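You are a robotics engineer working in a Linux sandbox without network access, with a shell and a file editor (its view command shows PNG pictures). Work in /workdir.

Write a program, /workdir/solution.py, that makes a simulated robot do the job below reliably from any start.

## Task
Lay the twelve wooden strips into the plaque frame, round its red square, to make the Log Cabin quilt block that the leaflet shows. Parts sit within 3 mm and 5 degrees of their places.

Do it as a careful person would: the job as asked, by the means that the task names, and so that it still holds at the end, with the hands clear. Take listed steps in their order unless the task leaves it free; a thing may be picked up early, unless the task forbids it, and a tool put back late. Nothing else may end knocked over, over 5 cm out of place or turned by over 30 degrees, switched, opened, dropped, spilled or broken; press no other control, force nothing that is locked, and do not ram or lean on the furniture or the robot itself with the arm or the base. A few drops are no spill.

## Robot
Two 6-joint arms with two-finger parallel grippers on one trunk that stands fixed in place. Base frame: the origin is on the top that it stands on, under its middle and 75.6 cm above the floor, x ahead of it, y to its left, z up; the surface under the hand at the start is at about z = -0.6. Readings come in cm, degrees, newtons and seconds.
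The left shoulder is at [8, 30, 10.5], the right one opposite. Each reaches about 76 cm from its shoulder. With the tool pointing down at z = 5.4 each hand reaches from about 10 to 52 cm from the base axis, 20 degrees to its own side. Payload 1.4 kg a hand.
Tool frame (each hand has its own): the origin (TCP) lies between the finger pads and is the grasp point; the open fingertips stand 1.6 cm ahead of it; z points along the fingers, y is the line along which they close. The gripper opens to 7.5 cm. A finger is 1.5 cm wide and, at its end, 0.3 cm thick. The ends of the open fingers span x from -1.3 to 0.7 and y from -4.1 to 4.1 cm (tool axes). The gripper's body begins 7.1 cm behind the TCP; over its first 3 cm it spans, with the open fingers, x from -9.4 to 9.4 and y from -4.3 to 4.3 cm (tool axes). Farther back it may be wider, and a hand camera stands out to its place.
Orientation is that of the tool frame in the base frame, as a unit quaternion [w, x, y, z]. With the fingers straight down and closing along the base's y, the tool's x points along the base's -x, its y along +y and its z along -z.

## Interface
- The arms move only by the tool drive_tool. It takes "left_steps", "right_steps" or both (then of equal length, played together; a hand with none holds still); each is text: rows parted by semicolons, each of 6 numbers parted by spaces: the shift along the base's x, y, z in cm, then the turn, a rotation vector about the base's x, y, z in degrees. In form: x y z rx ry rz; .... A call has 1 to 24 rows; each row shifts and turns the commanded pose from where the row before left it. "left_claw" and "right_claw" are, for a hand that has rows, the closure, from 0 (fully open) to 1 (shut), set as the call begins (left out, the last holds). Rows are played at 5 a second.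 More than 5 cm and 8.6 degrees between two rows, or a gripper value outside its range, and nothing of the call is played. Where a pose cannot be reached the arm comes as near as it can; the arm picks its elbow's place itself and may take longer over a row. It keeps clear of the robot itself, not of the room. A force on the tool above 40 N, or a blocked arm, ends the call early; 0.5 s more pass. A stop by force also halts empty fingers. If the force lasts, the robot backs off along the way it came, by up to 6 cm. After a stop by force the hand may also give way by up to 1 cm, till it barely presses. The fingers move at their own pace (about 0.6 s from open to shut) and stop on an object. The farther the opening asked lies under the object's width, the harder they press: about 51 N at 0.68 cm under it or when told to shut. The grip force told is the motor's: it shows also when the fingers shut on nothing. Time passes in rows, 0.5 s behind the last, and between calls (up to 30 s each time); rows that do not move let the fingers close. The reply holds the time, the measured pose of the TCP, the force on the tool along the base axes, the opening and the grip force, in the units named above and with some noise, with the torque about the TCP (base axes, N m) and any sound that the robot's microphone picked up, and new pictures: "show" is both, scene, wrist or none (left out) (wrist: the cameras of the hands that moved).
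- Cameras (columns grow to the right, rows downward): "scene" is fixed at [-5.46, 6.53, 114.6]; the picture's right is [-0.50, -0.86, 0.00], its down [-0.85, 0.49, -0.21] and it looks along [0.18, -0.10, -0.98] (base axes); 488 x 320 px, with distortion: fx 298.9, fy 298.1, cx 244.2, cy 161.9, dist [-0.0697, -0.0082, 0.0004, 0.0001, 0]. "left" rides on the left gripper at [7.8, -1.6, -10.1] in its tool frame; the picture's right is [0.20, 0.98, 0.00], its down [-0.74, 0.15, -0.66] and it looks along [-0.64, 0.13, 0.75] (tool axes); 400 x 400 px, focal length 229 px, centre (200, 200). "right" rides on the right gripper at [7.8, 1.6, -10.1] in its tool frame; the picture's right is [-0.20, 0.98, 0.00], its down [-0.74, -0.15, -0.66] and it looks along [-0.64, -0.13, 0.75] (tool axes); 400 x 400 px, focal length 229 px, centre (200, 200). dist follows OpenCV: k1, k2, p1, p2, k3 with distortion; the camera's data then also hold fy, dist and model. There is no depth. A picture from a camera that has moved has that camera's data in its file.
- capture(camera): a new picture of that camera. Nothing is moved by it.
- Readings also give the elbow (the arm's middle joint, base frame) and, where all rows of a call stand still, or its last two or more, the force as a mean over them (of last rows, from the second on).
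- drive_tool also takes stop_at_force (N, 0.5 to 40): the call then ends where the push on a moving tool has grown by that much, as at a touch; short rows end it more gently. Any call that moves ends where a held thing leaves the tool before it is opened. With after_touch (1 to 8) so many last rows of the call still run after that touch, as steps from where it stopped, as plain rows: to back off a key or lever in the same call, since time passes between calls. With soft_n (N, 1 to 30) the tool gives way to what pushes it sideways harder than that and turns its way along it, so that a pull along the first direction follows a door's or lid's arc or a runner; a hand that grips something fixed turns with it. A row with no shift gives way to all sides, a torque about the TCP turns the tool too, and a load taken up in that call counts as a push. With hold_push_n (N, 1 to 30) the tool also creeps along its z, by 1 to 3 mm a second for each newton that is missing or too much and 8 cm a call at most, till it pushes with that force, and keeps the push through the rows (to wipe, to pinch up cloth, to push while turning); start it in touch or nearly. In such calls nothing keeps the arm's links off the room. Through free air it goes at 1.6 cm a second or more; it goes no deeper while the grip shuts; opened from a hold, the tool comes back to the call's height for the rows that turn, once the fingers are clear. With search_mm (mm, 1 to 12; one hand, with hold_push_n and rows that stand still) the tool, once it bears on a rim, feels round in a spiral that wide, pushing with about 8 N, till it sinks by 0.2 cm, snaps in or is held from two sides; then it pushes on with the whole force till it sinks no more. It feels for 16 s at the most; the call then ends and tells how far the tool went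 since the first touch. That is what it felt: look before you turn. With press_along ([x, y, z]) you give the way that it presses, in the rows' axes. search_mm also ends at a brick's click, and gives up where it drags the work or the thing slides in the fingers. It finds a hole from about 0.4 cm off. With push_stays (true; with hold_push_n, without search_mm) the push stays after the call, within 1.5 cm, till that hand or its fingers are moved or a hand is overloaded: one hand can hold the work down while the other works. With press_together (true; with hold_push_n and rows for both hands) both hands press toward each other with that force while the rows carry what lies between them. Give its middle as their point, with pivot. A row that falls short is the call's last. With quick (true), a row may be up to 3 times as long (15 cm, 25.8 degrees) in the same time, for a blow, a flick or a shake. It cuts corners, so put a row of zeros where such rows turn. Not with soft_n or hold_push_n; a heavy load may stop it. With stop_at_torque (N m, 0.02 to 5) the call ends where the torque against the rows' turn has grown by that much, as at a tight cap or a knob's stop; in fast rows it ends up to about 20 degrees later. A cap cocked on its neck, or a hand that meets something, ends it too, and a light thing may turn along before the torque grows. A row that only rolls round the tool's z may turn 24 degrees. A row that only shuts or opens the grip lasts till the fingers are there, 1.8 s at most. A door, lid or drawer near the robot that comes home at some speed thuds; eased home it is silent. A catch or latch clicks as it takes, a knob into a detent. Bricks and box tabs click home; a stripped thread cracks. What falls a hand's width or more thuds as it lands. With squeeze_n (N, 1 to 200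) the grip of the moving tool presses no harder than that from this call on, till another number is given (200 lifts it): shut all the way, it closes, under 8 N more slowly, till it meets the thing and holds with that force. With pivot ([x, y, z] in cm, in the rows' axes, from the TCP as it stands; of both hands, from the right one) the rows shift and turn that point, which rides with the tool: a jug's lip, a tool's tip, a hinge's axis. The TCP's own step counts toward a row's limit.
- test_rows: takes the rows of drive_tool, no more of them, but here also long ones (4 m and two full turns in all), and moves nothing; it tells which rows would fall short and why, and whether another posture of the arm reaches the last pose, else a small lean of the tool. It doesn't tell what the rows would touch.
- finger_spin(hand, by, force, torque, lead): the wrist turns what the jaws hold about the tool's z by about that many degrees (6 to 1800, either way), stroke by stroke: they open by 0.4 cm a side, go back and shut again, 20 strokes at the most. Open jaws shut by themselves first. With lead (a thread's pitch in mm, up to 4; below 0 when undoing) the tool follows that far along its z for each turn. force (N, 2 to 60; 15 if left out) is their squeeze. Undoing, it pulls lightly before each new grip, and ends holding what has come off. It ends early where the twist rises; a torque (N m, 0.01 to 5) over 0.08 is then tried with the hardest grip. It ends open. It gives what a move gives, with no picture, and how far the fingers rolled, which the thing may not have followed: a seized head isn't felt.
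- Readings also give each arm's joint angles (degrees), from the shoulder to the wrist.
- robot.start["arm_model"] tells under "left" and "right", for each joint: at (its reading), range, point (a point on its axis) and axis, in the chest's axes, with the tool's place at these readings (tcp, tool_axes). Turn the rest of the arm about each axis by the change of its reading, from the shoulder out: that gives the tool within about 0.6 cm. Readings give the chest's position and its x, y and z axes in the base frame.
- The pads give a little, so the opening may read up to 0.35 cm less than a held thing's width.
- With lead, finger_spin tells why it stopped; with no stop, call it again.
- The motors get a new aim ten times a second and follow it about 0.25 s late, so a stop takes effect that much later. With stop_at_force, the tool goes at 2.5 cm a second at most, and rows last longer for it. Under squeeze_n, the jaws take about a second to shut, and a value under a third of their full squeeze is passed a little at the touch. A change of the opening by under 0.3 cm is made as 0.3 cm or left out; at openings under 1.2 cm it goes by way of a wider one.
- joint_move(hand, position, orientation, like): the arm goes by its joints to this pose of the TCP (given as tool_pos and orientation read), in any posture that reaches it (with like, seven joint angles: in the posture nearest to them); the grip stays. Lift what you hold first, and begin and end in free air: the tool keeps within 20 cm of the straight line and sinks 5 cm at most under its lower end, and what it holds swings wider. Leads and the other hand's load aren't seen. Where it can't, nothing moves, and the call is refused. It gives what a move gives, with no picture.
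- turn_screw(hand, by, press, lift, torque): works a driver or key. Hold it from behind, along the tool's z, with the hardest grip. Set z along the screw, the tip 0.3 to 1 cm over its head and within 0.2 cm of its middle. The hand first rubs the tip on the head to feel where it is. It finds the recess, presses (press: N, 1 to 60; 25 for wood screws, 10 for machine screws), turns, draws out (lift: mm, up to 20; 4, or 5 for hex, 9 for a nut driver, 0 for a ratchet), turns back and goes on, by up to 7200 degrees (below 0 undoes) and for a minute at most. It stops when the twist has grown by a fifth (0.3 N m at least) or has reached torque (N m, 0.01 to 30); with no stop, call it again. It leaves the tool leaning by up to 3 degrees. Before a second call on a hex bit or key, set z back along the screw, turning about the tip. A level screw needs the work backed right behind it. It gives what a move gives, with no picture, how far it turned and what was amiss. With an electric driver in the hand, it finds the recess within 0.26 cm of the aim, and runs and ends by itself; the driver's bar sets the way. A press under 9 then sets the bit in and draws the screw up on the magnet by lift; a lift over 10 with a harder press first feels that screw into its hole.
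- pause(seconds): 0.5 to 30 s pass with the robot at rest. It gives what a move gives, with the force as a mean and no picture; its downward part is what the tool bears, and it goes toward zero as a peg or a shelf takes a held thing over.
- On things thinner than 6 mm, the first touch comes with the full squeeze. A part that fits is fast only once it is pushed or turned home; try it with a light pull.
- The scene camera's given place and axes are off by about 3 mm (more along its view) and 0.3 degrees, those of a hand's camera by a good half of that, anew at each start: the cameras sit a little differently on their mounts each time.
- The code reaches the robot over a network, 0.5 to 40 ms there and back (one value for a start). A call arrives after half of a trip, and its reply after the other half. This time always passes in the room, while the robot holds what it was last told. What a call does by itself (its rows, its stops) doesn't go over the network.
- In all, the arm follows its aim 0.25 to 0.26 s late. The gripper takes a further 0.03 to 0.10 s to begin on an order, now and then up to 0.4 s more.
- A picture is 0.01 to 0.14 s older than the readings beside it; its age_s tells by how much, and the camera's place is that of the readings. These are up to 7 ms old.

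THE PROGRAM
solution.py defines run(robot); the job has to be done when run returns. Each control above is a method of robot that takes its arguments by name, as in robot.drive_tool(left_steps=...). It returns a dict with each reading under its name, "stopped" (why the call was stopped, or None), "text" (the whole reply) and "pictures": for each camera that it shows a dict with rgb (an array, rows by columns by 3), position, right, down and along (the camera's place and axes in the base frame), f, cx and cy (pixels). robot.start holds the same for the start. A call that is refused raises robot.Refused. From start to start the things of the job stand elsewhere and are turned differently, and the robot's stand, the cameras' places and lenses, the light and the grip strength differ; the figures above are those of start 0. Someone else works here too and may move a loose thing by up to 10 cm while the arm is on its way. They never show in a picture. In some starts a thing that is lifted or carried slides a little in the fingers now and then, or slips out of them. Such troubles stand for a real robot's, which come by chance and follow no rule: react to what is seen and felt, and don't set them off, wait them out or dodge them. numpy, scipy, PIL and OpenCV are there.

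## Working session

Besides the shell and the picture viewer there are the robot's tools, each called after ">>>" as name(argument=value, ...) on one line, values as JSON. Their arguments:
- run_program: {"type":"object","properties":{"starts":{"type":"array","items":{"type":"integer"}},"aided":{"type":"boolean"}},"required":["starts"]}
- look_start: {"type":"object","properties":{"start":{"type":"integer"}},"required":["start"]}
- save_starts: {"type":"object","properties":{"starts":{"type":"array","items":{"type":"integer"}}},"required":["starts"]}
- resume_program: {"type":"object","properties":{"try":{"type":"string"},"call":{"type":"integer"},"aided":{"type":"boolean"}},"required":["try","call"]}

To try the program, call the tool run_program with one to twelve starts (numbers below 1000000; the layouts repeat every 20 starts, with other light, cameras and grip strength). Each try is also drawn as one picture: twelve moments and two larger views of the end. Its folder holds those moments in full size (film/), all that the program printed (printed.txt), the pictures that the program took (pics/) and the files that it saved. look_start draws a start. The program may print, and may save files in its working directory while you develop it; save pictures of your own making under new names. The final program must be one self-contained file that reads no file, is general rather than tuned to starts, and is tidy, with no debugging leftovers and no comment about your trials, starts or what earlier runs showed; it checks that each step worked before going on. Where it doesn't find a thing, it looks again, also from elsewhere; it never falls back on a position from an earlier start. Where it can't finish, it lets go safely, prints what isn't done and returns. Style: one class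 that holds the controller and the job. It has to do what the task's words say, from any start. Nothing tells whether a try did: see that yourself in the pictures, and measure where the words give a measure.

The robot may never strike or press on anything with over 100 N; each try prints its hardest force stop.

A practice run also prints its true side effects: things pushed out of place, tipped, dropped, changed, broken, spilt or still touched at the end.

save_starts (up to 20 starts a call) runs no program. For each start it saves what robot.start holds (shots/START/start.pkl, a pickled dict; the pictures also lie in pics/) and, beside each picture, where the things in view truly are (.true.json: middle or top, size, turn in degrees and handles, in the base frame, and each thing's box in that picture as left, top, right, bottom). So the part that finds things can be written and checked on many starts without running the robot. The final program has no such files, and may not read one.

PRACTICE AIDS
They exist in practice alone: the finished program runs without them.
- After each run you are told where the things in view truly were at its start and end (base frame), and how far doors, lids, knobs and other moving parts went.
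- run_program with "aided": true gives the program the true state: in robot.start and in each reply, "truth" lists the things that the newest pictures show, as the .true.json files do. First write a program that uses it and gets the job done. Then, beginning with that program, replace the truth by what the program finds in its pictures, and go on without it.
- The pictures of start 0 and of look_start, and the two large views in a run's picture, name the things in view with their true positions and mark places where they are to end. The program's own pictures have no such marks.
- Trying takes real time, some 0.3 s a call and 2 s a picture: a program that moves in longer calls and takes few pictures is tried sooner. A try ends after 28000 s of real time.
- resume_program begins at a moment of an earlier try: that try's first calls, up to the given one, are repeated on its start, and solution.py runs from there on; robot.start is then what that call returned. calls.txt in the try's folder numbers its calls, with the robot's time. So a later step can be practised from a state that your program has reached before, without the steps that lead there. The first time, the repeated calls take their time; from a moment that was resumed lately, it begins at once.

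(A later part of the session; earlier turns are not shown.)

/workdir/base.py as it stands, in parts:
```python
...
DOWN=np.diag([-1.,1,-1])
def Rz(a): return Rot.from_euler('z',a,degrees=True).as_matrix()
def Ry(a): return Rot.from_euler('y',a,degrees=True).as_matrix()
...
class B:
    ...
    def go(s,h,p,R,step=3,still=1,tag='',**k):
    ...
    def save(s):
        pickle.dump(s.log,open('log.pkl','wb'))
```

View /workdir/v/a.png

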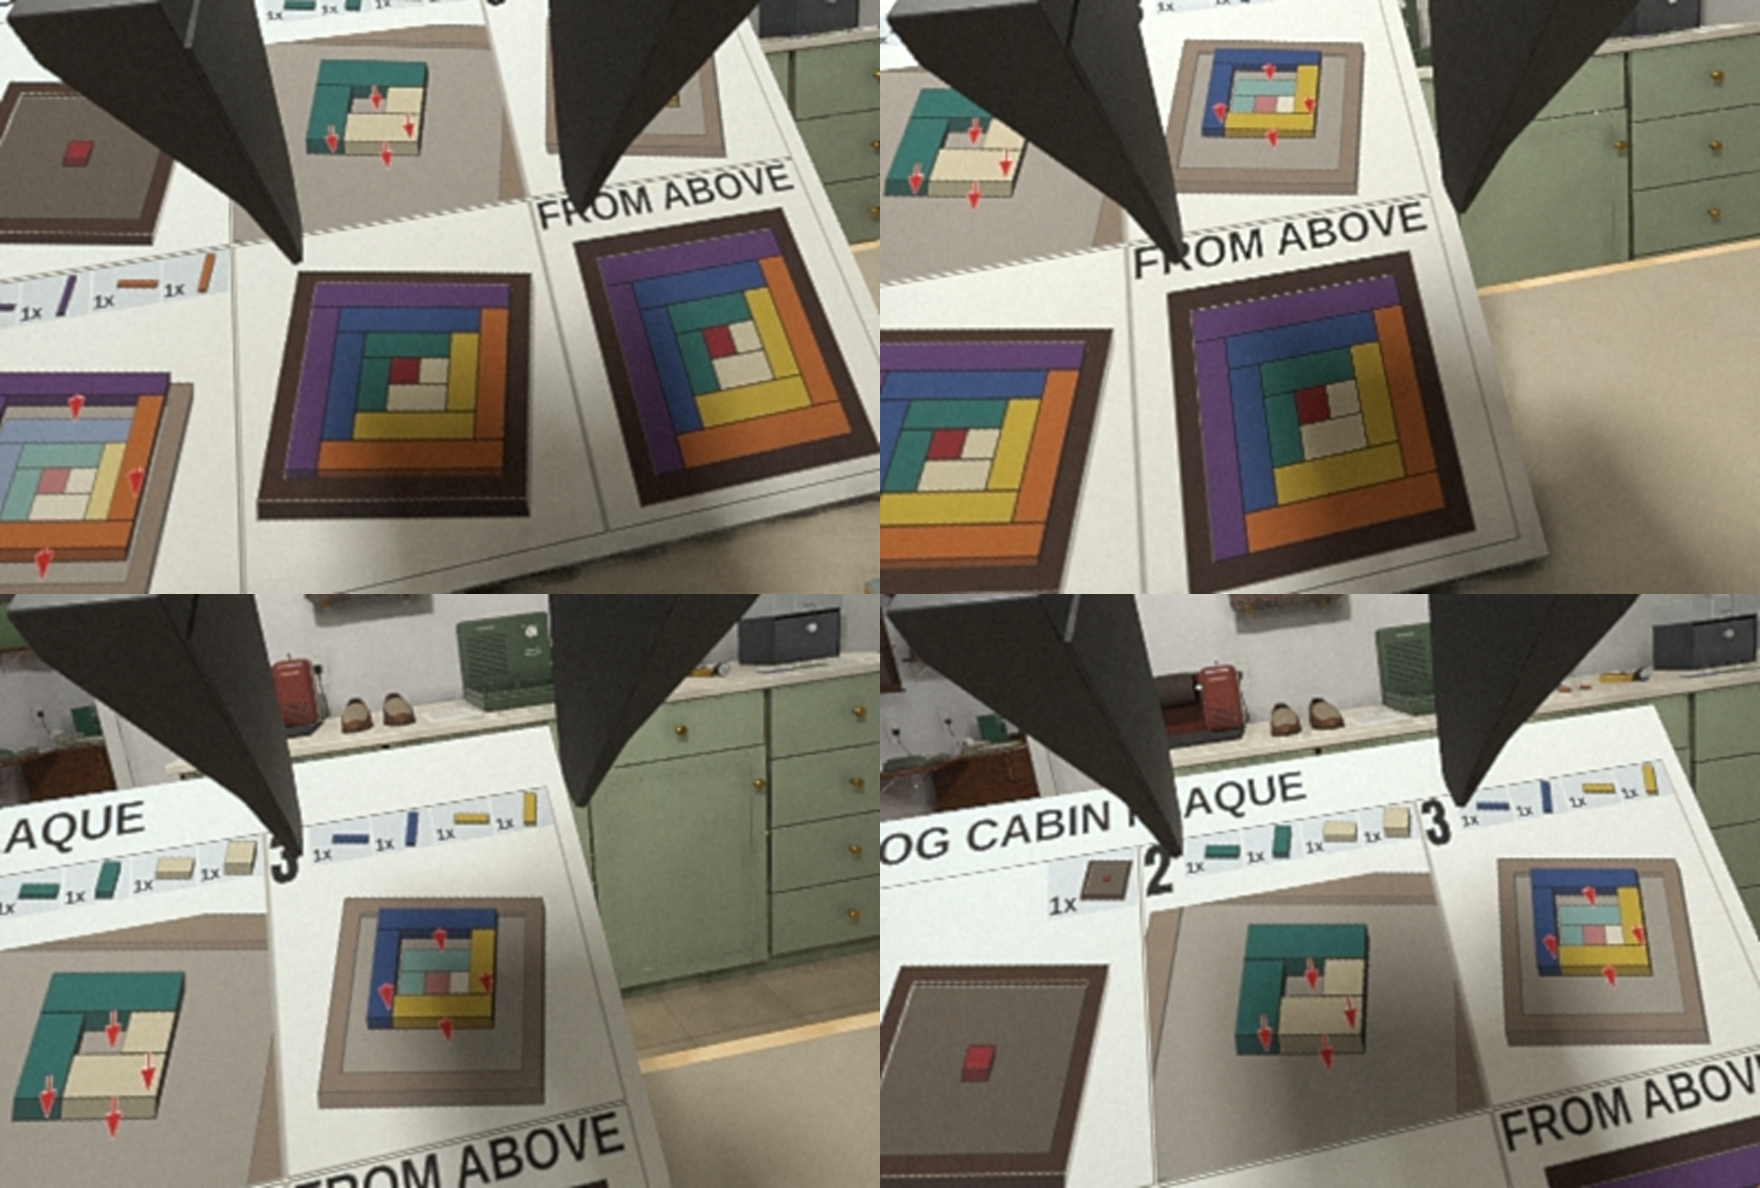

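```bash
cd /workdir
cat >> base.py <<'E'
class Kin:
    def __init__(s,m,chest):
        idx=[i for i,a in enumerate(m['axis']) if np.linalg.norm(a)>0.5]
        s.idx=idx
        s.at=np.radians(np.array(m['at'])[idx]); s.rng=np.radians(np.array(m['range'])[idx])
        s.pt=np.array(m['point'])[idx]+chest; s.ax=np.array(m['axis'])[idx]; s.ax/=np.linalg.norm(s.ax,axis=1)[:,None]
        s.tcp=np.array(m['tcp'])+chest; s.R0=Rot.from_matrix(np.array(m['tool_axes']).T).as_matrix()
    def fk(s,q):
        R=np.eye(3); t=np.zeros(3); P=[];A=[]
        Rs=Rot.from_rotvec(s.ax*(q-s.at)[:,None]).as_matrix()
        for p,a,Ri in zip(s.pt,s.ax,Rs):
            P.append(R@p+t);A.append(R@a)
            t=t+R@(p-Ri@p); R=R@Ri
        p=R@s.tcp+t; P=np.array(P);A=np.array(A)
        return p,R@s.R0,np.vstack([np.cross(A,p-P).T,A.T])
    def ik(s,p,R,q):
        q=q.copy()
        for i in range(40):
            pc,Rc,J=s.fk(q)
            e=np.r_[p-pc,Rot.from_matrix(R@Rc.T).as_rotvec()*20]; J[3:]*=20
            if np.linalg.norm(e)<0.02: break
            d=np.linalg.solve(J.T@J+0.5*np.eye(6),J.T@e)
            q+=d*min(1,0.4/np.abs(d).max())
        m=min((q-s.rng[:,0]).min(),(s.rng[:,1]-q).min())
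        return q,(np.degrees(m) if np.linalg.norm(e)<0.05 else -99)
E
python3 - <<'E'
import sys; sys.path.insert(0,'/workdir')
from base import *
L=pickle.load(open('/workdir/runs/003_start1/log.pkl','rb'))
st=L[0][2]
q=st['right_orientation']; print(Rot.from_quat([q[1],q[2],q[3],q[0]]).as_matrix().round(4)); print(np.array(st['arm_model']['right']['tool_axes']))
K=Kin(st['arm_model']['right'],np.array(st['chest position']))
for n,k,o in L:
    if 'right_tool_pos' in o:
        p,R,J=K.fk(np.radians(np.array(o['right_joint angles'])[K.idx]))
        q=o['right_orientation']; Rm=Rot.from_quat([q[1],q[2],q[3],q[0]]).as_matrix()
        s=''
        if 'right' in o['pictures']:
            c=o['pictures']['right']; s=(Rm.T@(c['position']-o['right_tool_pos'])).round(2),(Rm.T@c['right']).round(3),(Rm.T@c['along']).round(3)
        print((p-o['right_tool_pos']).round(2),Rot.from_matrix(R@Rm.T).as_rotvec(degrees=True).round(2),s)
print(L[1][2].keys())
for s in range(6):
    o=pickle.load(open(f'/workdir/shots/{s}/start.pkl','rb'))
    for h in('left','right'):
        q=o[h+'_orientation']; Rm=Rot.from_quat([q[1],q[2],q[3],q[0]]).as_matrix()
        c=o['pictures'][h]; print(s,h,(Rm.T@(c['position']-o[h+'_tool_pos'])).round(2),(Rm.T@c['right']).round(3),(Rm.T@c['along']).round(3),c['f'])
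for tilt in (0,-15,-30):
  print('tilt',tilt)
  for z in (2,6,10,14,18,22):
    print(z,[int(K.ik(np.array([6+r,-30,z]),Ry(tilt)@DOWN,K.at)[1]) for r in range(6,62,4)])
E
```

```text
[[-9.993e-01  1.000e-04 -3.800e-02]
 [-1.000e-04  1.000e+00  4.000e-03]
 [ 3.800e-02  4.000e-03 -9.993e-01]]
[[-9.993e-01  4.000e-04  3.850e-02]
 [ 6.000e-04  1.000e+00  3.200e-03]
 [-3.850e-02  3.200e-03 -9.993e-01]]
[-0.03  0.03 -0.03] [-0.05  0.03  0.  ] (array([  7.78,   1.62, -10.01]), array([-0.204,  0.979,  0.001]), array([-0.643, -0.135,  0.754]))
[-0.02  0.02 -0.01] [-0.02  0.05 -0.01] 
[-0.03  0.05 -0.  ] [-0.02  0.05  0.09] 
[-0.03  0.05 -0.  ] [-0.02  0.05  0.09] 
[-0.02  0.01  0.01] [-0.01 -0.01 -0.02] (array([  7.77,   1.6 , -10.01]), array([-0.204,  0.979, -0.   ]), array([-0.643, -0.134,  0.754]))
[0.03 0.02 0.  ] [-0.05 -0.03 -0.01] (array([  7.77,   1.6 , -10.01]), array([-0.204,  0.979,  0.002]), array([-0.642, -0.135,  0.755]))
[0.   0.02 0.01] [-0.06 -0.03 -0.02] (array([  7.76,   1.62, -10.  ]), array([-0.204,  0.979,  0.002]), array([-0.643, -0.135,  0.753]))
[ 0.02 -0.    0.01] [ 0.01 -0.03 -0.02] (array([  7.77,   1.56, -10.03]), array([-0.203,  0.979,  0.001]), array([-0.643, -0.135,  0.754]))
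[ 0.    0.06 -0.  ] [0.05 0.   0.09] (array([  7.75,   1.6 , -10.02]), array([-0.203,  0.979, -0.   ]), array([-0.643, -0.133,  0.754]))
[-0.01 -0.   -0.04] [-0.01  0.11 -0.04] (array([  7.76,   1.6 , -10.01]), array([-0.203,  0.979,  0.001]), array([-0.643, -0.135,  0.754]))
[-0.04  0.04 -0.06] [0.12 0.08 0.14] (array([  7.8 ,   1.53, -10.02]), array([-0.202,  0.979, -0.001]), array([-0.643, -0.132,  0.754]))
[0.01 0.02 0.01] [ 0.02 -0.04 -0.03] (array([  7.76,   1.61, -10.03]), array([-0.204,  0.979,  0.001]), array([-0.643, -0.134,  0.754]))
[-0.02  0.01 -0.  ] [-0.03 -0.04 -0.03] (array([  7.79,   1.59, -10.01]), array([-0.204,  0.979,  0.001]), array([-0.643, -0.135,  0.754]))
[-0.03 -0.01  0.  ] [ 0.01 -0.05 -0.08] (array([  7.81,   1.62, -10.03]), array([-0.204,  0.979,  0.001]), array([-0.644, -0.134,  0.753]))
[-0.01  0.02  0.03] [ 0.   -0.02 -0.03] 
dict_keys(['stopped', 'text', 'time_s', 'left_tool_pos', 'left_orientation', 'left_wrist_force', 'left_torque', 'left_finger_gap', 'left_grasp_force', 'left_joint angles', 'left_elbow', 'right_tool_pos', 'right_orientation', 'right_wrist_force', 'right_torque', 'right_finger_gap', 'right_grasp_force', 'right_joint angles', 'right_elbow', 'right hand out of reach, approached as far as the arm can', "right joints allow a turn about the tool's z of", 'chest position', 'chest axes', 'truth', 'pictures'])
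0 left [  7.74  -1.53 -10.13] [0.2  0.98 0.  ] [-0.642  0.131  0.756] 228.8
0 right [  7.77   1.55 -10.02] [-0.205  0.979  0.   ] [-0.641 -0.135  0.756] 228.8
1 left [  7.79  -1.53 -10.16] [0.203 0.979 0.   ] [-0.643  0.133  0.754] 228.8
1 right [  7.78   1.62 -10.01] [-0.204  0.979  0.001] [-0.643 -0.135  0.754] 228.8
2 left [  7.77  -1.56 -10.15] [ 0.202  0.979 -0.001] [-0.644  0.134  0.753] 228.8
2 right [  7.76   1.57 -10.04] [-0.203  0.979 -0.001] [-0.644 -0.133  0.754] 228.8
3 left [  7.74  -1.56 -10.13] [ 0.205  0.979 -0.002] [-0.643  0.136  0.754] 228.8
3 right [  7.76   1.59 -10.02] [-0.202  0.979  0.001] [-0.643 -0.133  0.754] 228.8
4 left [  7.77  -1.57 -10.17] [ 0.204  0.979 -0.001] [-0.643  0.135  0.754] 228.8
4 right [  7.75   1.61 -10.03] [-0.201  0.98   0.001] [-0.642 -0.133  0.755] 228.8
5 left [  7.79  -1.58 -10.13] [ 0.204  0.979 -0.   ] [-0.644  0.134  0.753] 228.8
5 right [  7.77   1.58 -10.02] [-0.203  0.979 -0.   ] [-0.643 -0.133  0.754] 228.8
tilt 0
2 [21, 26, 33, 37, 37, 35, 33, 29, 24, 17, 4, -99, -99, -99]
6 [13, 20, 24, 26, 27, 26, 24, 21, 16, 8, -99, -99, -99, -99]
10 [4, 10, 14, 17, 18, 17, 16, 12, 7, -2, -99, -99, -99, -99]
14 [-3, 2, 5, 8, 9, 8, 6, 3, -3, -99, -99, -99, -99, -99]
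18 [-10, -6, -2, 0, 0, 0, -2, -7, -19, -99, -99, -99, -99, -99]
22 [-18, -14, -11, -9, -9, -10, -14, -22, -99, -99, -99, -99, -99, -99]
tilt -15
2 [17, 19, 23, 29, 36, 44, 51, 49, 46, 42, 36, 27, -99, -99]
6 [13, 22, 30, 36, 39, 41, 41, 40, 37, 33, 27, 17, -99, -99]
10 [6, 14, 21, 26, 30, 32, 32, 31, 29, 25, 18, -99, -99, -99]
14 [0, 7, 13, 18, 21, 23, 23, 22, 19, 15, 6, -99, -99, -99]
18 [-6, 0, 5, 9, 12, 14, 14, 12, 9, 3, -99, -99, -99, -99]
22 [-12, -7, -2, 1, 3, 4, 4, 2, -2, -99, -99, -99, -99, -99]
tilt -30
2 [3, 13, 14, 18, 23, 30, 37, 46, 55, 66, 62, 57, 50, 39]
6 [10, 21, 24, 26, 31, 37, 44, 52, 59, 57, 54, 49, 42, 25]
10 [7, 18, 27, 35, 40, 45, 49, 50, 50, 48, 45, 40, 32, -99]
14 [3, 12, 20, 27, 33, 37, 40, 41, 41, 39, 36, 30, 18, -99]
18 [0, 6, 14, 20, 25, 28, 31, 32, 32, 30, 26, 18, -99, -99]
22 [-6, 0, 7, 12, 17, 20, 22, 23, 22, 19, 13, -99, -99, -99]
```

```bash
cd /workdir; cat base.py > solution.py; cat >> solution.py <<'E'
def run(robot):
    b=B(robot)
    T={t['name']:t for t in robot.start['truth']}
    c=np.array(T['plaque frame']['centre']); c[2]=0
    h='right'
    try:
        b.go(h,c+[3,0,14],DOWN,show='wrist',still=2)
        for cl in (0.33,0.66,1.0):
            b.go(h,c+[3,0,14],DOWN,show='wrist',still=3,right_claw=cl)
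        for d,yaw,tl in [((-4,0,14),0,0),((-4,0,7),0,0),((0,0,6),0,0),((0,6,6),0,0),((0,-6,6),0,0),((0,0,6),0,0),((0,0,6),45,0),((0,0,6),90,0),((6,0,6),90,0),((-6,0,6),90,0),((0,0,6),90,0),((0,0,14),90,0),((0,0,10),0,-20)]:
            b.go(h,c+d,Rz(yaw)@Ry(tl)@DOWN,show='wrist',still=2,right_claw=0.68)
        b.go(h,[25,-40,14],DOWN,show='wrist',still=2,right_claw=0)
        b.go(h,[22,-48,14],Rz(-50)@DOWN,show='wrist',still=2)
        h='left'
        b.go(h,[35,12,13],DOWN,show='wrist',still=2)
        b.go(h,[44,10,12],Rz(-10)@Ry(-10)@DOWN,show='wrist',still=2)
        for cl in (0,0.33,0.66,1.0):
            b.go(h,[16,8,13],Rz(-60)@DOWN,show='wrist',still=3,left_claw=cl)
    finally:
        b.save()
E
```

```text
(no output)
```

>>> run_program(starts=[2,5,14,19], aided=true)

```text
start 2: the program ran to its end; ended at 46 s after 25 calls; force stops 0; side effects: none; picture: runs/004_start2/film.png
truly, at the start (base frame, cm): plaque frame middle [34.0, -15.3, 1.5], turned -84.0 degrees; short cream strip middle [29.5, 2.3, 1.5], turned -135.0 degrees; long cream strip middle [27.8, -41.8, 1.5], turned 119.0 degrees; short teal strip middle [14.1, 18.9, 0.7], turned 104.0 degrees; short yellow strip middle [47.3, -32.5, 1.5], turned 13.0 degrees; long yellow strip middle [41.9, 8.1, 1.5], turned 7.0 degrees; short blue strip middle [35.4, -30.4, 1.1], turned -163.0 degrees; long blue strip middle [46.2, -38.9, 1.5], turned 13.0 degrees; short orange strip middle [27.4, 6.3, 1.5], turned 7.0 degrees; long orange strip middle [43.7, -50.5, 1.3], turned 46.0 degrees; short purple strip middle [40.2, 1.8, 1.5], turned 7.0 degrees; long purple strip middle [40.7, 12.9, 1.5], turned -180.0 degrees; doll quilt middle [41.0, 31.1, 1.9], its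 own corners [[37.9, 34.3, -0.1], [33.2, 20.4, 1.1], [48.1, 23.0, -0.1], [41.4, 40.1, 0.4]], 28% lying open; second strip board middle [39.6, -40.3, 0.2], turned -77.0 degrees; first strip board middle [34.0, 7.1, 0.2], turned -83.0 degrees; log cabin leaflet middle [62.2, -13.1, 13.1], turned -83.0 degrees
truly, at the end (base frame, cm): plaque frame middle [34.0, -15.3, 1.5], turned -84.0 degrees; short cream strip middle [29.5, 2.3, 1.5], turned -135.0 degrees; long cream strip middle [27.8, -41.8, 1.5], turned 119.0 degrees; short teal strip middle [14.1, 18.9, 0.7], turned 104.0 degrees; long teal strip middle [26.8, -49.1, 1.3], turned 126.0 degrees; short yellow strip middle [47.3, -32.5, 1.5], turned 13.0 degrees; long yellow strip middle [41.9, 8.1, 1.5], turned 7.0 degrees; short blue strip middle [35.4, -30.4, 1.1], turned -163.0 degrees; long blue strip middle [46.2, -38.9, 1.5], turned 13.0 degrees; short orange strip middle [27.4, 6.3, 1.5], turned 7.0 degrees; long orange strip middle [43.7, -50.5, 1.3], turned 46.0 degrees; short purple strip middle [40.2, 1.8, 1.5], turned 7.0 degrees; long purple strip middle [40.7, 12.9, 1.5], turned -180.0 degrees; first strip board middle [34.0, 7.1, 0.2], turned -83.0 degrees; second strip board middle [39.6, -40.3, 0.2], turned -77.0 degrees; doll quilt middle [41.0, 31.1, 1.9], its own corners [[37.9, 34.3, -0.1], [33.2, 20.4, 1.1], [48.1, 23.0, -0.1], [41.4, 40.1, 0.4]], 28% lying open
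15.0, 16.1, 0.0, 101.1, 63.4, 89.9, 15.2] gap 2.4 None
 right t 15.5 cmd [ 34.  -15.3   6. ] err [ 0.06 -0.02  0.09] [ 0.3 -0.1  0.1] F [-1.9, 0.5, -0.8] q [24.2, 19.6, 0.0, 96.1, 64.0, 89.7, 24.1] gap 2.4 None
 right t 17.7 cmd [ 34.  -15.3   6. ] err [ 0.03 -0.02 -0.01] [ 0.1  0.1 -0.2] F [0.0, -0.6, 0.4] q [29.6, 20.6, 0.0, 95.1, 64.5, 89.8, -15.1] gap 2.4 None
 right t 19.9 cmd [ 34.  -15.3   6. ] err [-0.03  0.04 -0.07] [-0.2  0.4 -0.2] F [0.8, 0.0, 0.5] q [34.3, 16.6, 0.0, 100.6, 63.2, 89.9, -55.5] gap 2.4 None
 right t 21.2 cmd [ 40.  -15.3   6. ] err [0.16 0.17 0.16] [ 0.1 -0.2  0. ] F [0.1, 0.3, 0.3] q [29.4, 27.4, 0.0, 84.8, 67.5, 90.0, -60.5] gap 2.4 None
 right t 23.0 cmd [ 28.  -15.3   6. ] err [ 0.14 -0.05 -0.17] [-0.1  0.4  0.1] F [-0.6, -1.3, 0.5] q [40.6, 6.7, 0.0, 112.8, 60.9, 89.8, -49.5] gap 2.4 None
 right t 24.3 cmd [ 34.  -15.3   6. ] err [ 0.1   0.03 -0.13] [ 0.3 -0.3 -0.2] F [-0.7, -0.2, -0.3] q [34.2, 16.1, 0.0, 101.3, 62.3, 89.9, -55.7] gap 2.4 None
 right t 25.9 cmd [ 34.  -15.3  14. ] err [ 0.07 -0.08 -0.45] [-0.1  0.2  0. ] F [0.0, 0.0, -0.6] q [34.1, 15.0, 0.0, 85.2, 80.0, 89.9, -55.9] gap 2.4 None
 right t 29.2 cmd [ 34.  -15.3  10. ] err [ 0.04  0.08 -0.04] [-0.1  0.5  0.3] F [1.1, -0.5, 0.1] q [29.1, 2.6, 0.0, 107.3, 52.9, 99.3, 27.4] gap 2.4 None
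 right t 32.0 cmd [ 25. -40.  14.] err [-0.02 -0.06 -0.03] [ 0.1 -0.2  0. ] F [-0.5, 0.9, -0.7] q [-23.4, -3.9, 0.0, 105.0, 78.7, 89.8, -23.4] gap 7.47 None
 right t 34.3 cmd [ 22. -48.  14.] err [-0.09 -0.03  0.07] [-0.  -0.1  0.3] F [0.2, 0.6, -0.6] q [-48.8, 2.6, 0.0, 98.4, 78.9, 90.0, 1.0] gap 7.47 None
 left t 36.7 cmd [35. 12. 13.] err [-0.1  -0.09 -0.08] [-0.5  0.2 -0.3] F [-1.4, 0.7, -0.3] q [28.3, 24.1, 0.0, 74.4, 81.5, 89.5, 28.0] gap 7.5 None
 left t 38.4 cmd [44. 10. 12.] err [-0.31 -0.02  0.04] [-0.   0.1 -0. ] F [-0.6, 0.4, -0.5] q [27.4, 37.7, 0.0, 54.5, 78.4, 92.9, 17.1] gap 7.5 None
 left t 41.6 cmd [16.  8. 13.] err [ 0.26 -0.18 -0.04] [ 0.  -0.4 -0.2] F [0.7, -0.9, 1.6] q [64.6, 3.4, 0.0, 100.1, 76.4, 90.3, 4.4] gap 7.5 None
 left t 43.1 cmd [16.  8. 13.] err [ 0.21 -0.09  0.01] [ 0.3 -0.  -0.2] F [0.5, 0.2, -0.2] q [64.5, 3.4, 0.0, 100.0, 76.8, 90.2, 4.4] gap 5.01 None
 left t 44.7 cmd [16.  8. 13.] err [ 0.19 -0.1   0.  ] [ 0.3 -0.  -0.2] F [-0.3, -0.1, 0.9] q [64.6, 3.4, 0.0, 100.0, 76.7, 90.2, 4.4] gap 2.61 None
 left t 46.3 cmd [16.  8. 13.] err [ 0.18 -0.11  0.  ] [ 0.2 -0.1 -0.2] F [-0.6, 0.3, 0.2] q [64.6, 3.4, 0.0, 100.1, 76.7, 90.2, 4.4] gap 0.0 None

start 5: the program ran to its end; ended at 45 s after 25 calls; force stops 0; side effects: none; picture: runs/004_start5/film.png
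truly, at the start (base frame, cm): plaque frame middle [37.6, -12.2, 0.9], turned -87.0 degrees; short cream strip middle [24.6, 3.1, 0.9], turned 7.0 degrees; long cream strip middle [30.6, -37.5, 0.9], turned 7.0 degrees; short teal strip middle [15.5, 10.7, 0.1], turned 13.0 degrees; long teal strip middle [19.6, -42.9, 0.1], turned 179.0 degrees; short yellow strip middle [49.3, -29.2, 0.9], turned 7.0 degrees; long yellow strip middle [43.2, 11.3, 0.9], turned 7.0 degrees; short blue strip middle [37.6, -32.3, 0.9], turned 101.0 degrees; long blue strip middle [41.8, -45.4, 0.9], turned 98.0 degrees; short orange strip middle [28.7, 9.6, 0.9], turned 7.0 degrees; long orange strip middle [49.9, -45.0, 0.9], turned -49.0 degrees; short purple strip middle [41.5, 5.1, 0.9], turned 7.0 degrees; long purple strip middle [38.9, 16.9, 0.9], turned 7.0 degrees; doll quilt middle [42.5, 34.3, 1.4], its own corners [[39.4, 37.6, -0.6], [34.6, 23.7, 0.6], [49.5, 26.2, -0.6], [42.9, 43.3, -0.2]], 28% lying open; second strip board middle [40.9, -36.3, -0.3], turned -83.0 degrees; first strip board middle [35.4, 10.4, -0.3], turned -83.0 degrees
truly, at the end (base frame, cm): plaque frame middle [37.6, -12.2, 0.9], turned -87.0 degrees; short cream strip middle [24.6, 3.1, 0.9], turned 7.0 degrees; long cream strip middle [30.6, -37.5, 0.9], turned 7.0 degrees; short teal strip middle [15.5, 10.7, 0.1], turned 13.0 degrees; long teal strip middle [19.6, -42.9, 0.1], turned 179.0 degrees; short yellow strip middle [49.3, -29.2, 0.9], turned 7.0 degrees; long yellow strip middle [43.2, 11.3, 0.9], turned 7.0 degrees; short blue strip middle [37.6, -32.3, 0.9], turned 101.0 degrees; long blue strip middle [41.8, -45.4, 0.9], turned 98.0 degrees; short orange strip middle [28.7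, 9.6, 0.9], turned 7.0 degrees; long orange strip middle [49.9, -45.0, 0.9], turned -49.0 degrees; short purple strip middle [41.5, 5.1, 0.9], turned 7.0 degrees; long purple strip middle [38.9, 16.9, 0.9], turned 7.0 degrees; first strip board middle [35.4, 10.4, -0.3], turned -83.0 degrees; second strip board middle [40.9, -36.3, -0.3], turned -83.0 degrees; doll quilt middle [42.5, 34.3, 1.4], its own corners [[39.4, 37.6, -0.6], [34.6, 23.7, 0.6], [49.5, 26.2, -0.6], [42.9, 43.3, -0.2]], 28% lying open
] q [12.4, 22.8, 0.0, 93.5, 64.3, 89.9, 12.5] gap 2.39 None
 right t 14.7 cmd [ 37.6 -12.2   6. ] err [-0.17 -3.97 -0.39] [0.2 0.  0.1] F [-0.5, -0.7, -0.1] q [21.1, 26.0, 0.0, 88.2, 65.7, 89.8, 21.0] gap 2.39 None
 right t 16.9 cmd [ 37.6 -12.2   6. ] err [-0.22 -3.97 -0.84] [-0.1  0.5 -0.1] F [1.1, -0.2, 0.2] q [26.1, 26.8, 0.0, 88.2, 65.5, 89.8, -18.8] gap 2.39 None
 right t 19.0 cmd [ 37.6 -12.2   6. ] err [-0.23 -3.96 -0.9 ] [-0.2  0.5 -0.3] F [1.8, 0.2, 0.5] q [30.1, 22.3, 0.0, 94.8, 63.5, 89.9, -59.5] gap 2.39 None
 right t 20.3 cmd [ 43.6 -12.2   6. ] err [-0.28 -4.05 -0.6 ] [ 0.2 -0.2 -0.2] F [-1.3, -1.1, -0.8] q [25.9, 33.1, 0.0, 78.0, 68.7, 90.0, -63.9] gap 2.39 None
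 right t 22.0 cmd [ 31.6 -12.2   6. ] err [-0.2  -3.73 -0.93] [-0.3  0.6 -0.2] F [1.2, 0.5, 0.1] q [35.9, 12.1, 0.0, 108.4, 60.2, 89.9, -53.9] gap 2.39 None
 right t 23.3 cmd [ 37.6 -12.2   6. ] err [-0.39 -3.59 -0.88] [ 0.2 -0.2 -0.2] F [-0.9, -0.2, -0.6] q [30.8, 21.5, 0.0, 95.8, 62.4, 89.9, -59.2] gap 2.39 None
 right t 24.8 cmd [ 37.6 -12.2  14. ] err [-0.17 -3.92 -1.1 ] [-0.2  0.4 -0.1] F [0.2, -0.4, -0.6] q [30.1, 20.8, 0.0, 79.0, 80.7, 89.9, -59.8] gap 2.39 None
 right t 28.1 cmd [ 37.6 -12.2  10. ] err [-0.32 -3.82 -0.8 ] [0.3 0.5 0.5] F [1.3, 1.1, 0.4] q [24.9, 8.0, 0.0, 103.2, 50.8, 97.7, 23.3] gap 2.39 None
 right t 31.2 cmd [ 25. -40.  14.] err [-0.31 -3.88 -0.77] [0.1 0.1 0. ] F [0.1, 0.6, -0.1] q [-31.0, -0.5, 0.0, 103.5, 77.1, 90.0, -31.1] gap 7.5 None
 right t 33.6 cmd [ 22. -48.  14.] err [-0.41 -3.89 -0.68] [0.3 0.  0.5] F [-0.8, 0.5, 0.1] q [-53.9, 9.0, 0.0, 93.0, 78.2, 89.9, -4.3] gap 7.5 None
 left t 35.9 cmd [35. 12. 13.] err [-0.26  0.15  0.04] [-0.3 -0.1  0.1] F [-1.3, 1.0, -0.5] q [28.2, 23.2, 0.0, 75.3, 81.2, 89.8, 28.3] gap 7.5 None
 left t 37.6 cmd [44. 10. 12.] err [-0.52 -0.17  0.04] [-0.   0.2 -0. ] F [-1.4, 0.4, -0.4] q [27.6, 37.5, 0.0, 54.8, 78.4, 92.8, 17.4] gap 7.5 None
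 left t 40.7 cmd [16.  8. 13.] err [ 0.03  0.02 -0.02] [-0.1 -0.2 -0.1] F [0.4, -0.8, 1.0] q [64.7, 2.7, 0.0, 100.7, 76.4, 90.1, 4.6] gap 7.5 None
 left t 42.2 cmd [16.  8. 13.] err [-0.02  0.04  0.02] [-0.3 -0.2 -0.3] F [1.2, 0.3, 0.4] q [64.8, 2.5, 0.0, 100.9, 76.3, 90.1, 4.6] gap 5.0 None
 left t 43.7 cmd [16.  8. 13.] err [-0.06  0.06  0.  ] [-0.1 -0.2 -0.3] F [-0.4, -0.4, 0.5] q [64.8, 2.5, 0.0, 100.9, 76.3, 90.1, 4.6] gap 2.6 None
 left t 45.2 cmd [16.  8. 13.] err [-0.07  0.08 -0.02] [-0.1 -0.2 -0.3] F [1.0, -0.8, 0.1] q [64.8, 2.5, 0.0, 101.0, 76.3, 90.1, 4.6] gap 0.0 None

start 14: the program ran to its end; ended at 45 s after 25 calls; force stops 0; side effects: none; picture: runs/004_start14/film.png
truly, at the start (base frame, cm): plaque frame middle [31.9, -18.2, 1.1], turned -85.0 degrees; long cream strip middle [40.0, -51.8, 0.7], turned 172.0 degrees; short teal strip middle [11.3, 12.5, 0.3], turned -147.0 degrees; long teal strip middle [23.0, -51.1, 1.0], turned 46.0 degrees; short yellow strip middle [43.5, -35.3, 1.1], turned 0.0 degrees; long yellow strip middle [42.1, 5.7, 1.1], turned 0.0 degrees; short blue strip middle [26.4, -35.4, 1.1], turned 0.0 degrees; long blue strip middle [41.0, -41.3, 1.1], turned 0.0 degrees; short orange strip middle [27.5, 5.7, 1.1], turned 0.0 degrees; long orange strip middle [39.8, -47.3, 1.1], turned 0.0 degrees; short purple strip middle [40.1, -2.6, 1.1], turned -1.0 degrees; long purple strip middle [37.9, 13.3, 1.1], turned -6.0 degrees; doll quilt middle [43.9, 28.6, 1.5], its own corners [[41.3, 32.2, -0.5], [34.9, 19.0, 0.7], [50.0, 19.8, -0.5], [45.4, 37.5, 0.0]], 28% lying open; second strip board middle [34.3, -41.3, -0.2], turned -90.0 degrees; log cabin leaflet middle [59.5, -20.3, 12.7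], turned -91.0 degrees; first strip board middle [34.2, 5.7, -0.2], turned -90.0 degrees
truly, at the end (base frame, cm): plaque frame middle [36.5, -19.6, 1.1], turned -85.0 degrees; short cream strip middle [21.1, -4.0, 0.9], turned -146.0 degrees; long cream strip middle [40.0, -51.8, 0.7], turned 172.0 degrees; short teal strip middle [11.3, 12.5, 0.3], turned -147.0 degrees; long teal strip middle [23.0, -51.1, 1.0], turned 46.0 degrees; short yellow strip middle [43.5, -35.3, 1.1], turned 0.0 degrees; long yellow strip middle [42.1, 5.7, 1.1], turned 0.0 degrees; short blue strip middle [26.4, -35.4, 1.1], turned 0.0 degrees; long blue strip middle [41.0, -41.3, 1.1], turned 0.0 degrees; short orange strip middle [27.5, 5.7, 1.1], turned 0.0 degrees; long orange strip middle [39.8, -47.3, 1.1], turned 0.0 degrees; short purple strip middle [40.1, -2.6, 1.1], turned -1.0 degrees; long purple strip middle [37.9, 13.3, 1.1], turned -6.0 degrees; second strip board middle [34.3, -41.3, -0.2], turned -90.0 degrees; first strip board middle [34.2, 5.7, -0.2], turned -90.0 degrees; doll quilt middle [43.9, 28.6, 1.5], its own corners [[41.3, 32.2, -0.5], [34.9, 19.0, 0.7], [50.0, 19.8, -0.5], [45.4, 37.5, 0.0]], 28% lying open
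8.8, 61.5, 90.1, 11.2] gap 2.41 None
 right t 15.1 cmd [ 31.9 -18.2   6. ] err [ 0.05 -0.15  0.08] [ 0.2 -0.3 -0.2] F [-1.0, -0.5, -0.7] q [21.0, 12.9, 0.0, 104.9, 61.8, 90.0, 21.1] gap 2.41 None
 right t 17.2 cmd [ 31.9 -18.2   6. ] err [ 0.08 -0.07  0.01] [-0.2  0.2 -0.5] F [0.9, -0.6, 0.6] q [27.0, 13.7, 0.0, 104.0, 62.4, 90.0, -17.5] gap 2.41 None
 right t 19.3 cmd [ 31.9 -18.2   6. ] err [ 0.01 -0.09 -0.06] [-0.1  0.2 -0.3] F [-0.4, 0.5, -0.7] q [31.8, 9.3, 0.0, 109.6, 61.3, 90.0, -57.9] gap 2.41 None
 right t 20.6 cmd [ 37.9 -18.2   6. ] err [0.04 0.02 0.04] [ 0.2 -0.4  0. ] F [-2.0, -0.1, 0.1] q [26.9, 19.9, 0.0, 95.9, 63.8, 90.0, -63.1] gap 2.41 None
 right t 22.3 cmd [ 25.9 -18.2   6. ] err [ 0.01 -0.1   0.13] [-0.2  0.4  0. ] F [-0.3, -0.5, -0.5] q [38.9, -1.1, 0.0, 120.4, 61.2, 89.9, -51.1] gap 2.41 None
 right t 23.6 cmd [ 31.9 -18.2   6. ] err [-0.06  0.13  0.11] [ 0.2 -0.3  0.2] F [-1.2, -0.3, -0.2] q [32.3, 8.7, 0.0, 109.8, 61.0, 90.0, -57.8] gap 2.41 None
 right t 25.2 cmd [ 31.9 -18.2  14. ] err [ 0.01 -0.02 -0.19] [-0.1  0.2  0. ] F [-0.7, 0.4, 0.1] q [32.0, 7.6, 0.0, 93.6, 79.2, 90.0, -58.0] gap 2.41 None
 right t 28.5 cmd [ 31.9 -18.2  10. ] err [-0.08  0.02  0.02] [-0.1  0.3  0.3] F [0.0, -0.3, 0.4] q [25.9, -4.9, 0.0, 114.6, 52.4, 98.4, 24.2] gap 2.41 None
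 right t 31.0 cmd [ 25. -40.  14.] err [ 0.05  0.08 -0.01] [ 0.1 -0.2  0.2] F [-0.3, 0.3, -0.1] q [-23.0, -3.9, 0.0, 105.0, 78.8, 89.9, -23.2] gap 7.51 None
 right t 33.3 cmd [ 22. -48.  14.] err [-0.03  0.11  0.09] [-0.1 -0.3  0.5] F [0.2, -0.1, -1.4] q [-48.5, 2.3, 0.0, 98.7, 78.8, 89.9, 1.0] gap 7.51 None
 left t 35.6 cmd [35. 12. 13.] err [-0.02  0.    0.12] [-0.5 -0.1 -0.3] F [-0.3, -0.3, -0.5] q [28.2, 24.0, 0.0, 74.0, 81.7, 89.7, 27.9] gap 7.51 None
 left t 37.3 cmd [44. 10. 12.] err [-0.25 -0.11  0.07] [-0.3  0.2  0.1] F [-1.4, 0.6, 0.4] q [27.3, 38.2, 0.0, 53.5, 78.9, 92.7, 17.2] gap 7.51 None
 left t 40.4 cmd [16.  8. 13.] err [ 0.14 -0.11 -0.14] [ 0.  -0.2  0.1] F [-0.6, 0.3, 0.0] q [64.7, 3.2, 0.0, 100.4, 76.4, 90.2, 4.7] gap 7.51 None
 left t 41.9 cmd [16.  8. 13.] err [ 0.09 -0.09 -0.14] [ 0.2 -0.1 -0. ] F [-0.2, 0.5, 0.3] q [64.7, 3.3, 0.0, 100.4, 76.4, 90.1, 4.7] gap 5.0 None
 left t 43.4 cmd [16.  8. 13.] err [ 0.08 -0.11 -0.11] [ 0.2 -0.1 -0. ] F [0.7, -0.1, 0.5] q [64.8, 3.2, 0.0, 100.4, 76.4, 90.2, 4.7] gap 2.59 None
 left t 45.0 cmd [16.  8. 13.] err [ 0.06 -0.06 -0.17] [ 0.3 -0.  -0. ] F [-0.2, -0.3, 0.3] q [64.8, 3.2, 0.0, 100.5, 76.4, 90.2, 4.7] gap 0.0 None

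start 19: the program ran to its end; ended at 45 s after 25 calls; force stops 0; side effects: none; picture: runs/004_start19/film.png
truly, at the start (base frame, cm): plaque frame middle [32.9, -17.8, 0.7], turned -86.0 degrees; short cream strip middle [19.8, -4.4, 0.3], turned 172.0 degrees; long cream strip middle [32.3, -43.3, 0.7], turned 175.0 degrees; short teal strip middle [17.7, 12.7, 0.3], turned -81.0 degrees; long teal strip middle [11.3, -46.0, -0.1], turned 101.0 degrees; short yellow strip middle [44.4, -35.1, 0.7], turned 4.0 degrees; long yellow strip middle [40.1, 4.9, 0.7], turned -2.0 degrees; short blue strip middle [26.1, -34.6, 0.7], turned -9.0 degrees; long blue strip middle [42.4, -41.2, 0.7], turned 4.0 degrees; short orange strip middle [25.5, 5.3, 0.7], turned -2.0 degrees; long orange strip middle [42.7, -50.8, 0.6], turned 152.0 degrees; short purple strip middle [37.5, -1.0, 0.7], turned -2.0 degrees; long purple strip middle [36.6, 11.0, 0.7], turned -2.0 degrees; doll quilt middle [40.6, 28.8, 1.1], its own corners [[37.6, 32.2, -0.9], [32.2, 18.5, 0.3], [47.2, 20.3, -0.9], [41.4, 37.7, -0.5]], 28% lying open; second strip board middle [35.7, -41.7, -0.6], turned -86.0 degrees; log cabin leaflet middle [59.4, -16.4, 12.3], turned -86.0 degrees
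truly, at the end (base frame, cm): plaque frame middle [32.9, -17.8, 0.7], turned -86.0 degrees; short cream strip middle [19.8, -4.4, 0.3], turned 172.0 degrees; long cream strip middle [32.3, -43.3, 0.7], turned 175.0 degrees; short teal strip middle [17.7, 12.7, 0.3], turned -81.0 degrees; long teal strip middle [11.3, -46.0, -0.1], turned 101.0 degrees; short yellow strip middle [44.4, -35.1, 0.7], turned 4.0 degrees; long yellow strip middle [40.1, 4.9, 0.7], turned -2.0 degrees; short blue strip middle [26.1, -34.6, 0.7], turned -9.0 degrees; long blue strip middle [42.4, -41.2, 0.7], turned 4.0 degrees; short orange strip middle [25.5, 5.3, 0.7], turned -2.0 degrees; long orange strip middle [42.7, -50.8, 0.6], turned 152.0 degrees; short purple strip middle [37.5, -1.0, 0.7], turned -2.0 degrees; long purple strip middle [36.6, 11.0, 0.7], turned -2.0 degrees; second strip board middle [35.7, -41.7, -0.6], turned -86.0 degrees; first strip board middle [32.2, 5.2, -0.6], turned -92.0 degrees; doll quilt middle [40.6, 28.8, 1.1], its own corners [[37.6, 32.2, -0.9], [32.2, 18.5, 0.3], [47.2, 20.3, -0.9], [41.4, 37.7, -0.5]], 28% lying open
 12.4, 0.0, 105.8, 62.2, 90.1, 11.3] gap 2.41 None
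 right t 15.1 cmd [ 32.9 -17.8   6. ] err [ 0.14  0.03 -0.03] [0.2 0.  0.3] F [-1.4, -0.6, -0.6] q [21.3, 15.8, 0.0, 101.5, 62.7, 89.8, 20.9] gap 2.41 None
 right t 17.2 cmd [ 32.9 -17.8   6. ] err [ 0.19  0.06 -0.01] [ 0.2  0.1 -0.6] F [0.4, 0.3, 0.1] q [26.8, 16.2, 0.0, 101.0, 62.9, 89.8, -17.6] gap 2.41 None
 right t 19.3 cmd [ 32.9 -17.8   6. ] err [ 0.04 -0.15 -0.13] [-0.1  0.2 -0.5] F [0.5, 0.0, 0.2] q [31.4, 11.6, 0.0, 107.0, 61.6, 90.0, -58.1] gap 2.41 None
 right t 20.7 cmd [ 38.9 -17.8   6. ] err [ 0.02 -0.01  0.03] [ 0.2 -0.5 -0.3] F [-1.1, -0.4, 0.3] q [26.8, 22.1, 0.0, 92.9, 64.6, 90.1, -62.9] gap 2.41 None
 right t 22.4 cmd [ 26.9 -17.8   6. ] err [ 0.39 -0.11  0.02] [0.1 0.1 0.2] F [0.9, 1.1, 0.5] q [37.7, 1.3, 0.0, 118.2, 60.5, 89.9, -52.5] gap 2.41 None
 right t 23.7 cmd [ 32.9 -17.8   6. ] err [-0.09 -0.04  0.06] [ 0.1 -0.1 -0.1] F [-0.6, -0.2, -0.7] q [31.7, 11.0, 0.0, 107.3, 61.6, 90.0, -58.2] gap 2.41 None
 right t 25.2 cmd [ 32.9 -17.8  14. ] err [ 0.03 -0.1  -0.25] [-0.2  0.4  0.1] F [-0.5, 0.1, -0.2] q [31.5, 10.0, 0.0, 90.9, 79.6, 90.0, -58.5] gap 2.41 None
 right t 28.5 cmd [ 32.9 -17.8  10. ] err [-0.09  0.04  0.07] [-0.2  0.2  0.3] F [-0.6, -0.5, 0.2] q [25.9, -2.6, 0.0, 112.4, 52.3, 98.6, 24.2] gap 2.41 None
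 right t 31.0 cmd [ 25. -40.  14.] err [-0.05 -0.06 -0.04] [ 0.  -0.2 -0.5] F [-0.2, 0.0, 0.8] q [-23.4, -3.9, 0.0, 105.0, 78.7, 89.9, -23.0] gap 7.45 None
 right t 33.3 cmd [ 22. -48.  14.] err [-0.1   0.07  0.08] [-0.3 -0.   0.3] F [0.2, 1.4, -0.2] q [-48.6, 2.4, 0.0, 98.6, 78.9, 90.1, 1.1] gap 7.45 None
 left t 35.6 cmd [35. 12. 13.] err [-0.05 -0.08  0.02] [-0.2  0.1 -0.3] F [-1.2, 0.8, -0.2] q [28.4, 24.2, 0.0, 74.0, 81.8, 89.7, 28.1] gap 7.5 None
 left t 37.4 cmd [44. 10. 12.] err [-0.34 -0.03  0.2 ] [ 0.1  0.4 -0. ] F [-1.4, -0.3, -0.2] q [27.3, 38.4, 0.0, 52.9, 79.7, 92.8, 17.1] gap 7.5 None
 left t 40.5 cmd [16.  8. 13.] err [ 0.19 -0.29  0.01] [-0.1 -0.1 -0.1] F [0.3, -0.8, 0.0] q [64.7, 3.5, 0.0, 99.8, 76.6, 90.1, 4.6] gap 7.5 None
 left t 42.0 cmd [16.  8. 13.] err [ 0.16 -0.31  0.01] [-0.1 -0.1 -0.3] F [0.9, -0.6, 0.9] q [64.8, 3.5, 0.0, 99.8, 76.6, 90.1, 4.6] gap 5.01 None
 left t 43.5 cmd [16.  8. 13.] err [ 0.12 -0.31  0.01] [-0.1 -0.1 -0.3] F [0.9, -0.2, 0.2] q [64.9, 3.5, 0.0, 99.8, 76.6, 90.1, 4.5] gap 2.6 None
 left t 45.0 cmd [16.  8. 13.] err [ 0.13 -0.31  0.02] [-0.1 -0.1 -0. ] F [0.9, -0.3, 0.9] q [64.8, 3.5, 0.0, 99.8, 76.6, 90.1, 4.8] gap 0.0 None
```

```bash
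cd /workdir; ls runs
```

```text
002_start1
003_start1
004_start14
004_start19
004_start2
004_start5
```

```bash
cd /workdir; cat > mont.py <<'E'
import cv2,numpy as np,pickle,sys
def mont(ims,path,cols=4,scale=1,labels=None):
    ims=[cv2.resize(np.ascontiguousarray(i),None,fx=scale,fy=scale,interpolation=cv2.INTER_CUBIC if scale>1 else cv2.INTER_AREA) for i in ims]
    if labels is not None:
        for i,l in zip(ims,labels): cv2.putText(i,str(l),(4,i.shape[0]-6),0,0.55,(0,255,0),1,cv2.LINE_AA)
    while len(ims)%cols: ims.append(ims[0]*0)
    cv2.imwrite(path,np.vstack([np.hstack(ims[i:i+cols]) for i in range(0,len(ims),cols)])[...,::-1])
def pics(run):
    L=pickle.load(open(f'runs/{run}/log.pkl','rb'))
    return [(i,c,p,o) for i,(n,k,o) in enumerate(L) for c,p in o['pictures'].items() if c!='scene']
E
python3 -c "
from mont import *
P=pics('004_start19')[2:]
sel=[0,2,3,5,6,11,13,17,18,19,20,21]
mont([P[i][2]['rgb'] for i in sel],'v/a.png',4,1.1,sel)
L=pickle.load(open('runs/004_start5/log.pkl','rb'))
for n,k,o in L:
    for a in o:
        if 'reach' in a: print(a,o[a])
"
```

```text
right hand out of reach, approached as far as the arm can row 5 (row 5: joint 4 at its end (1 is at the shoulder); short by 1.1 cm and 0.0 degrees)
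```

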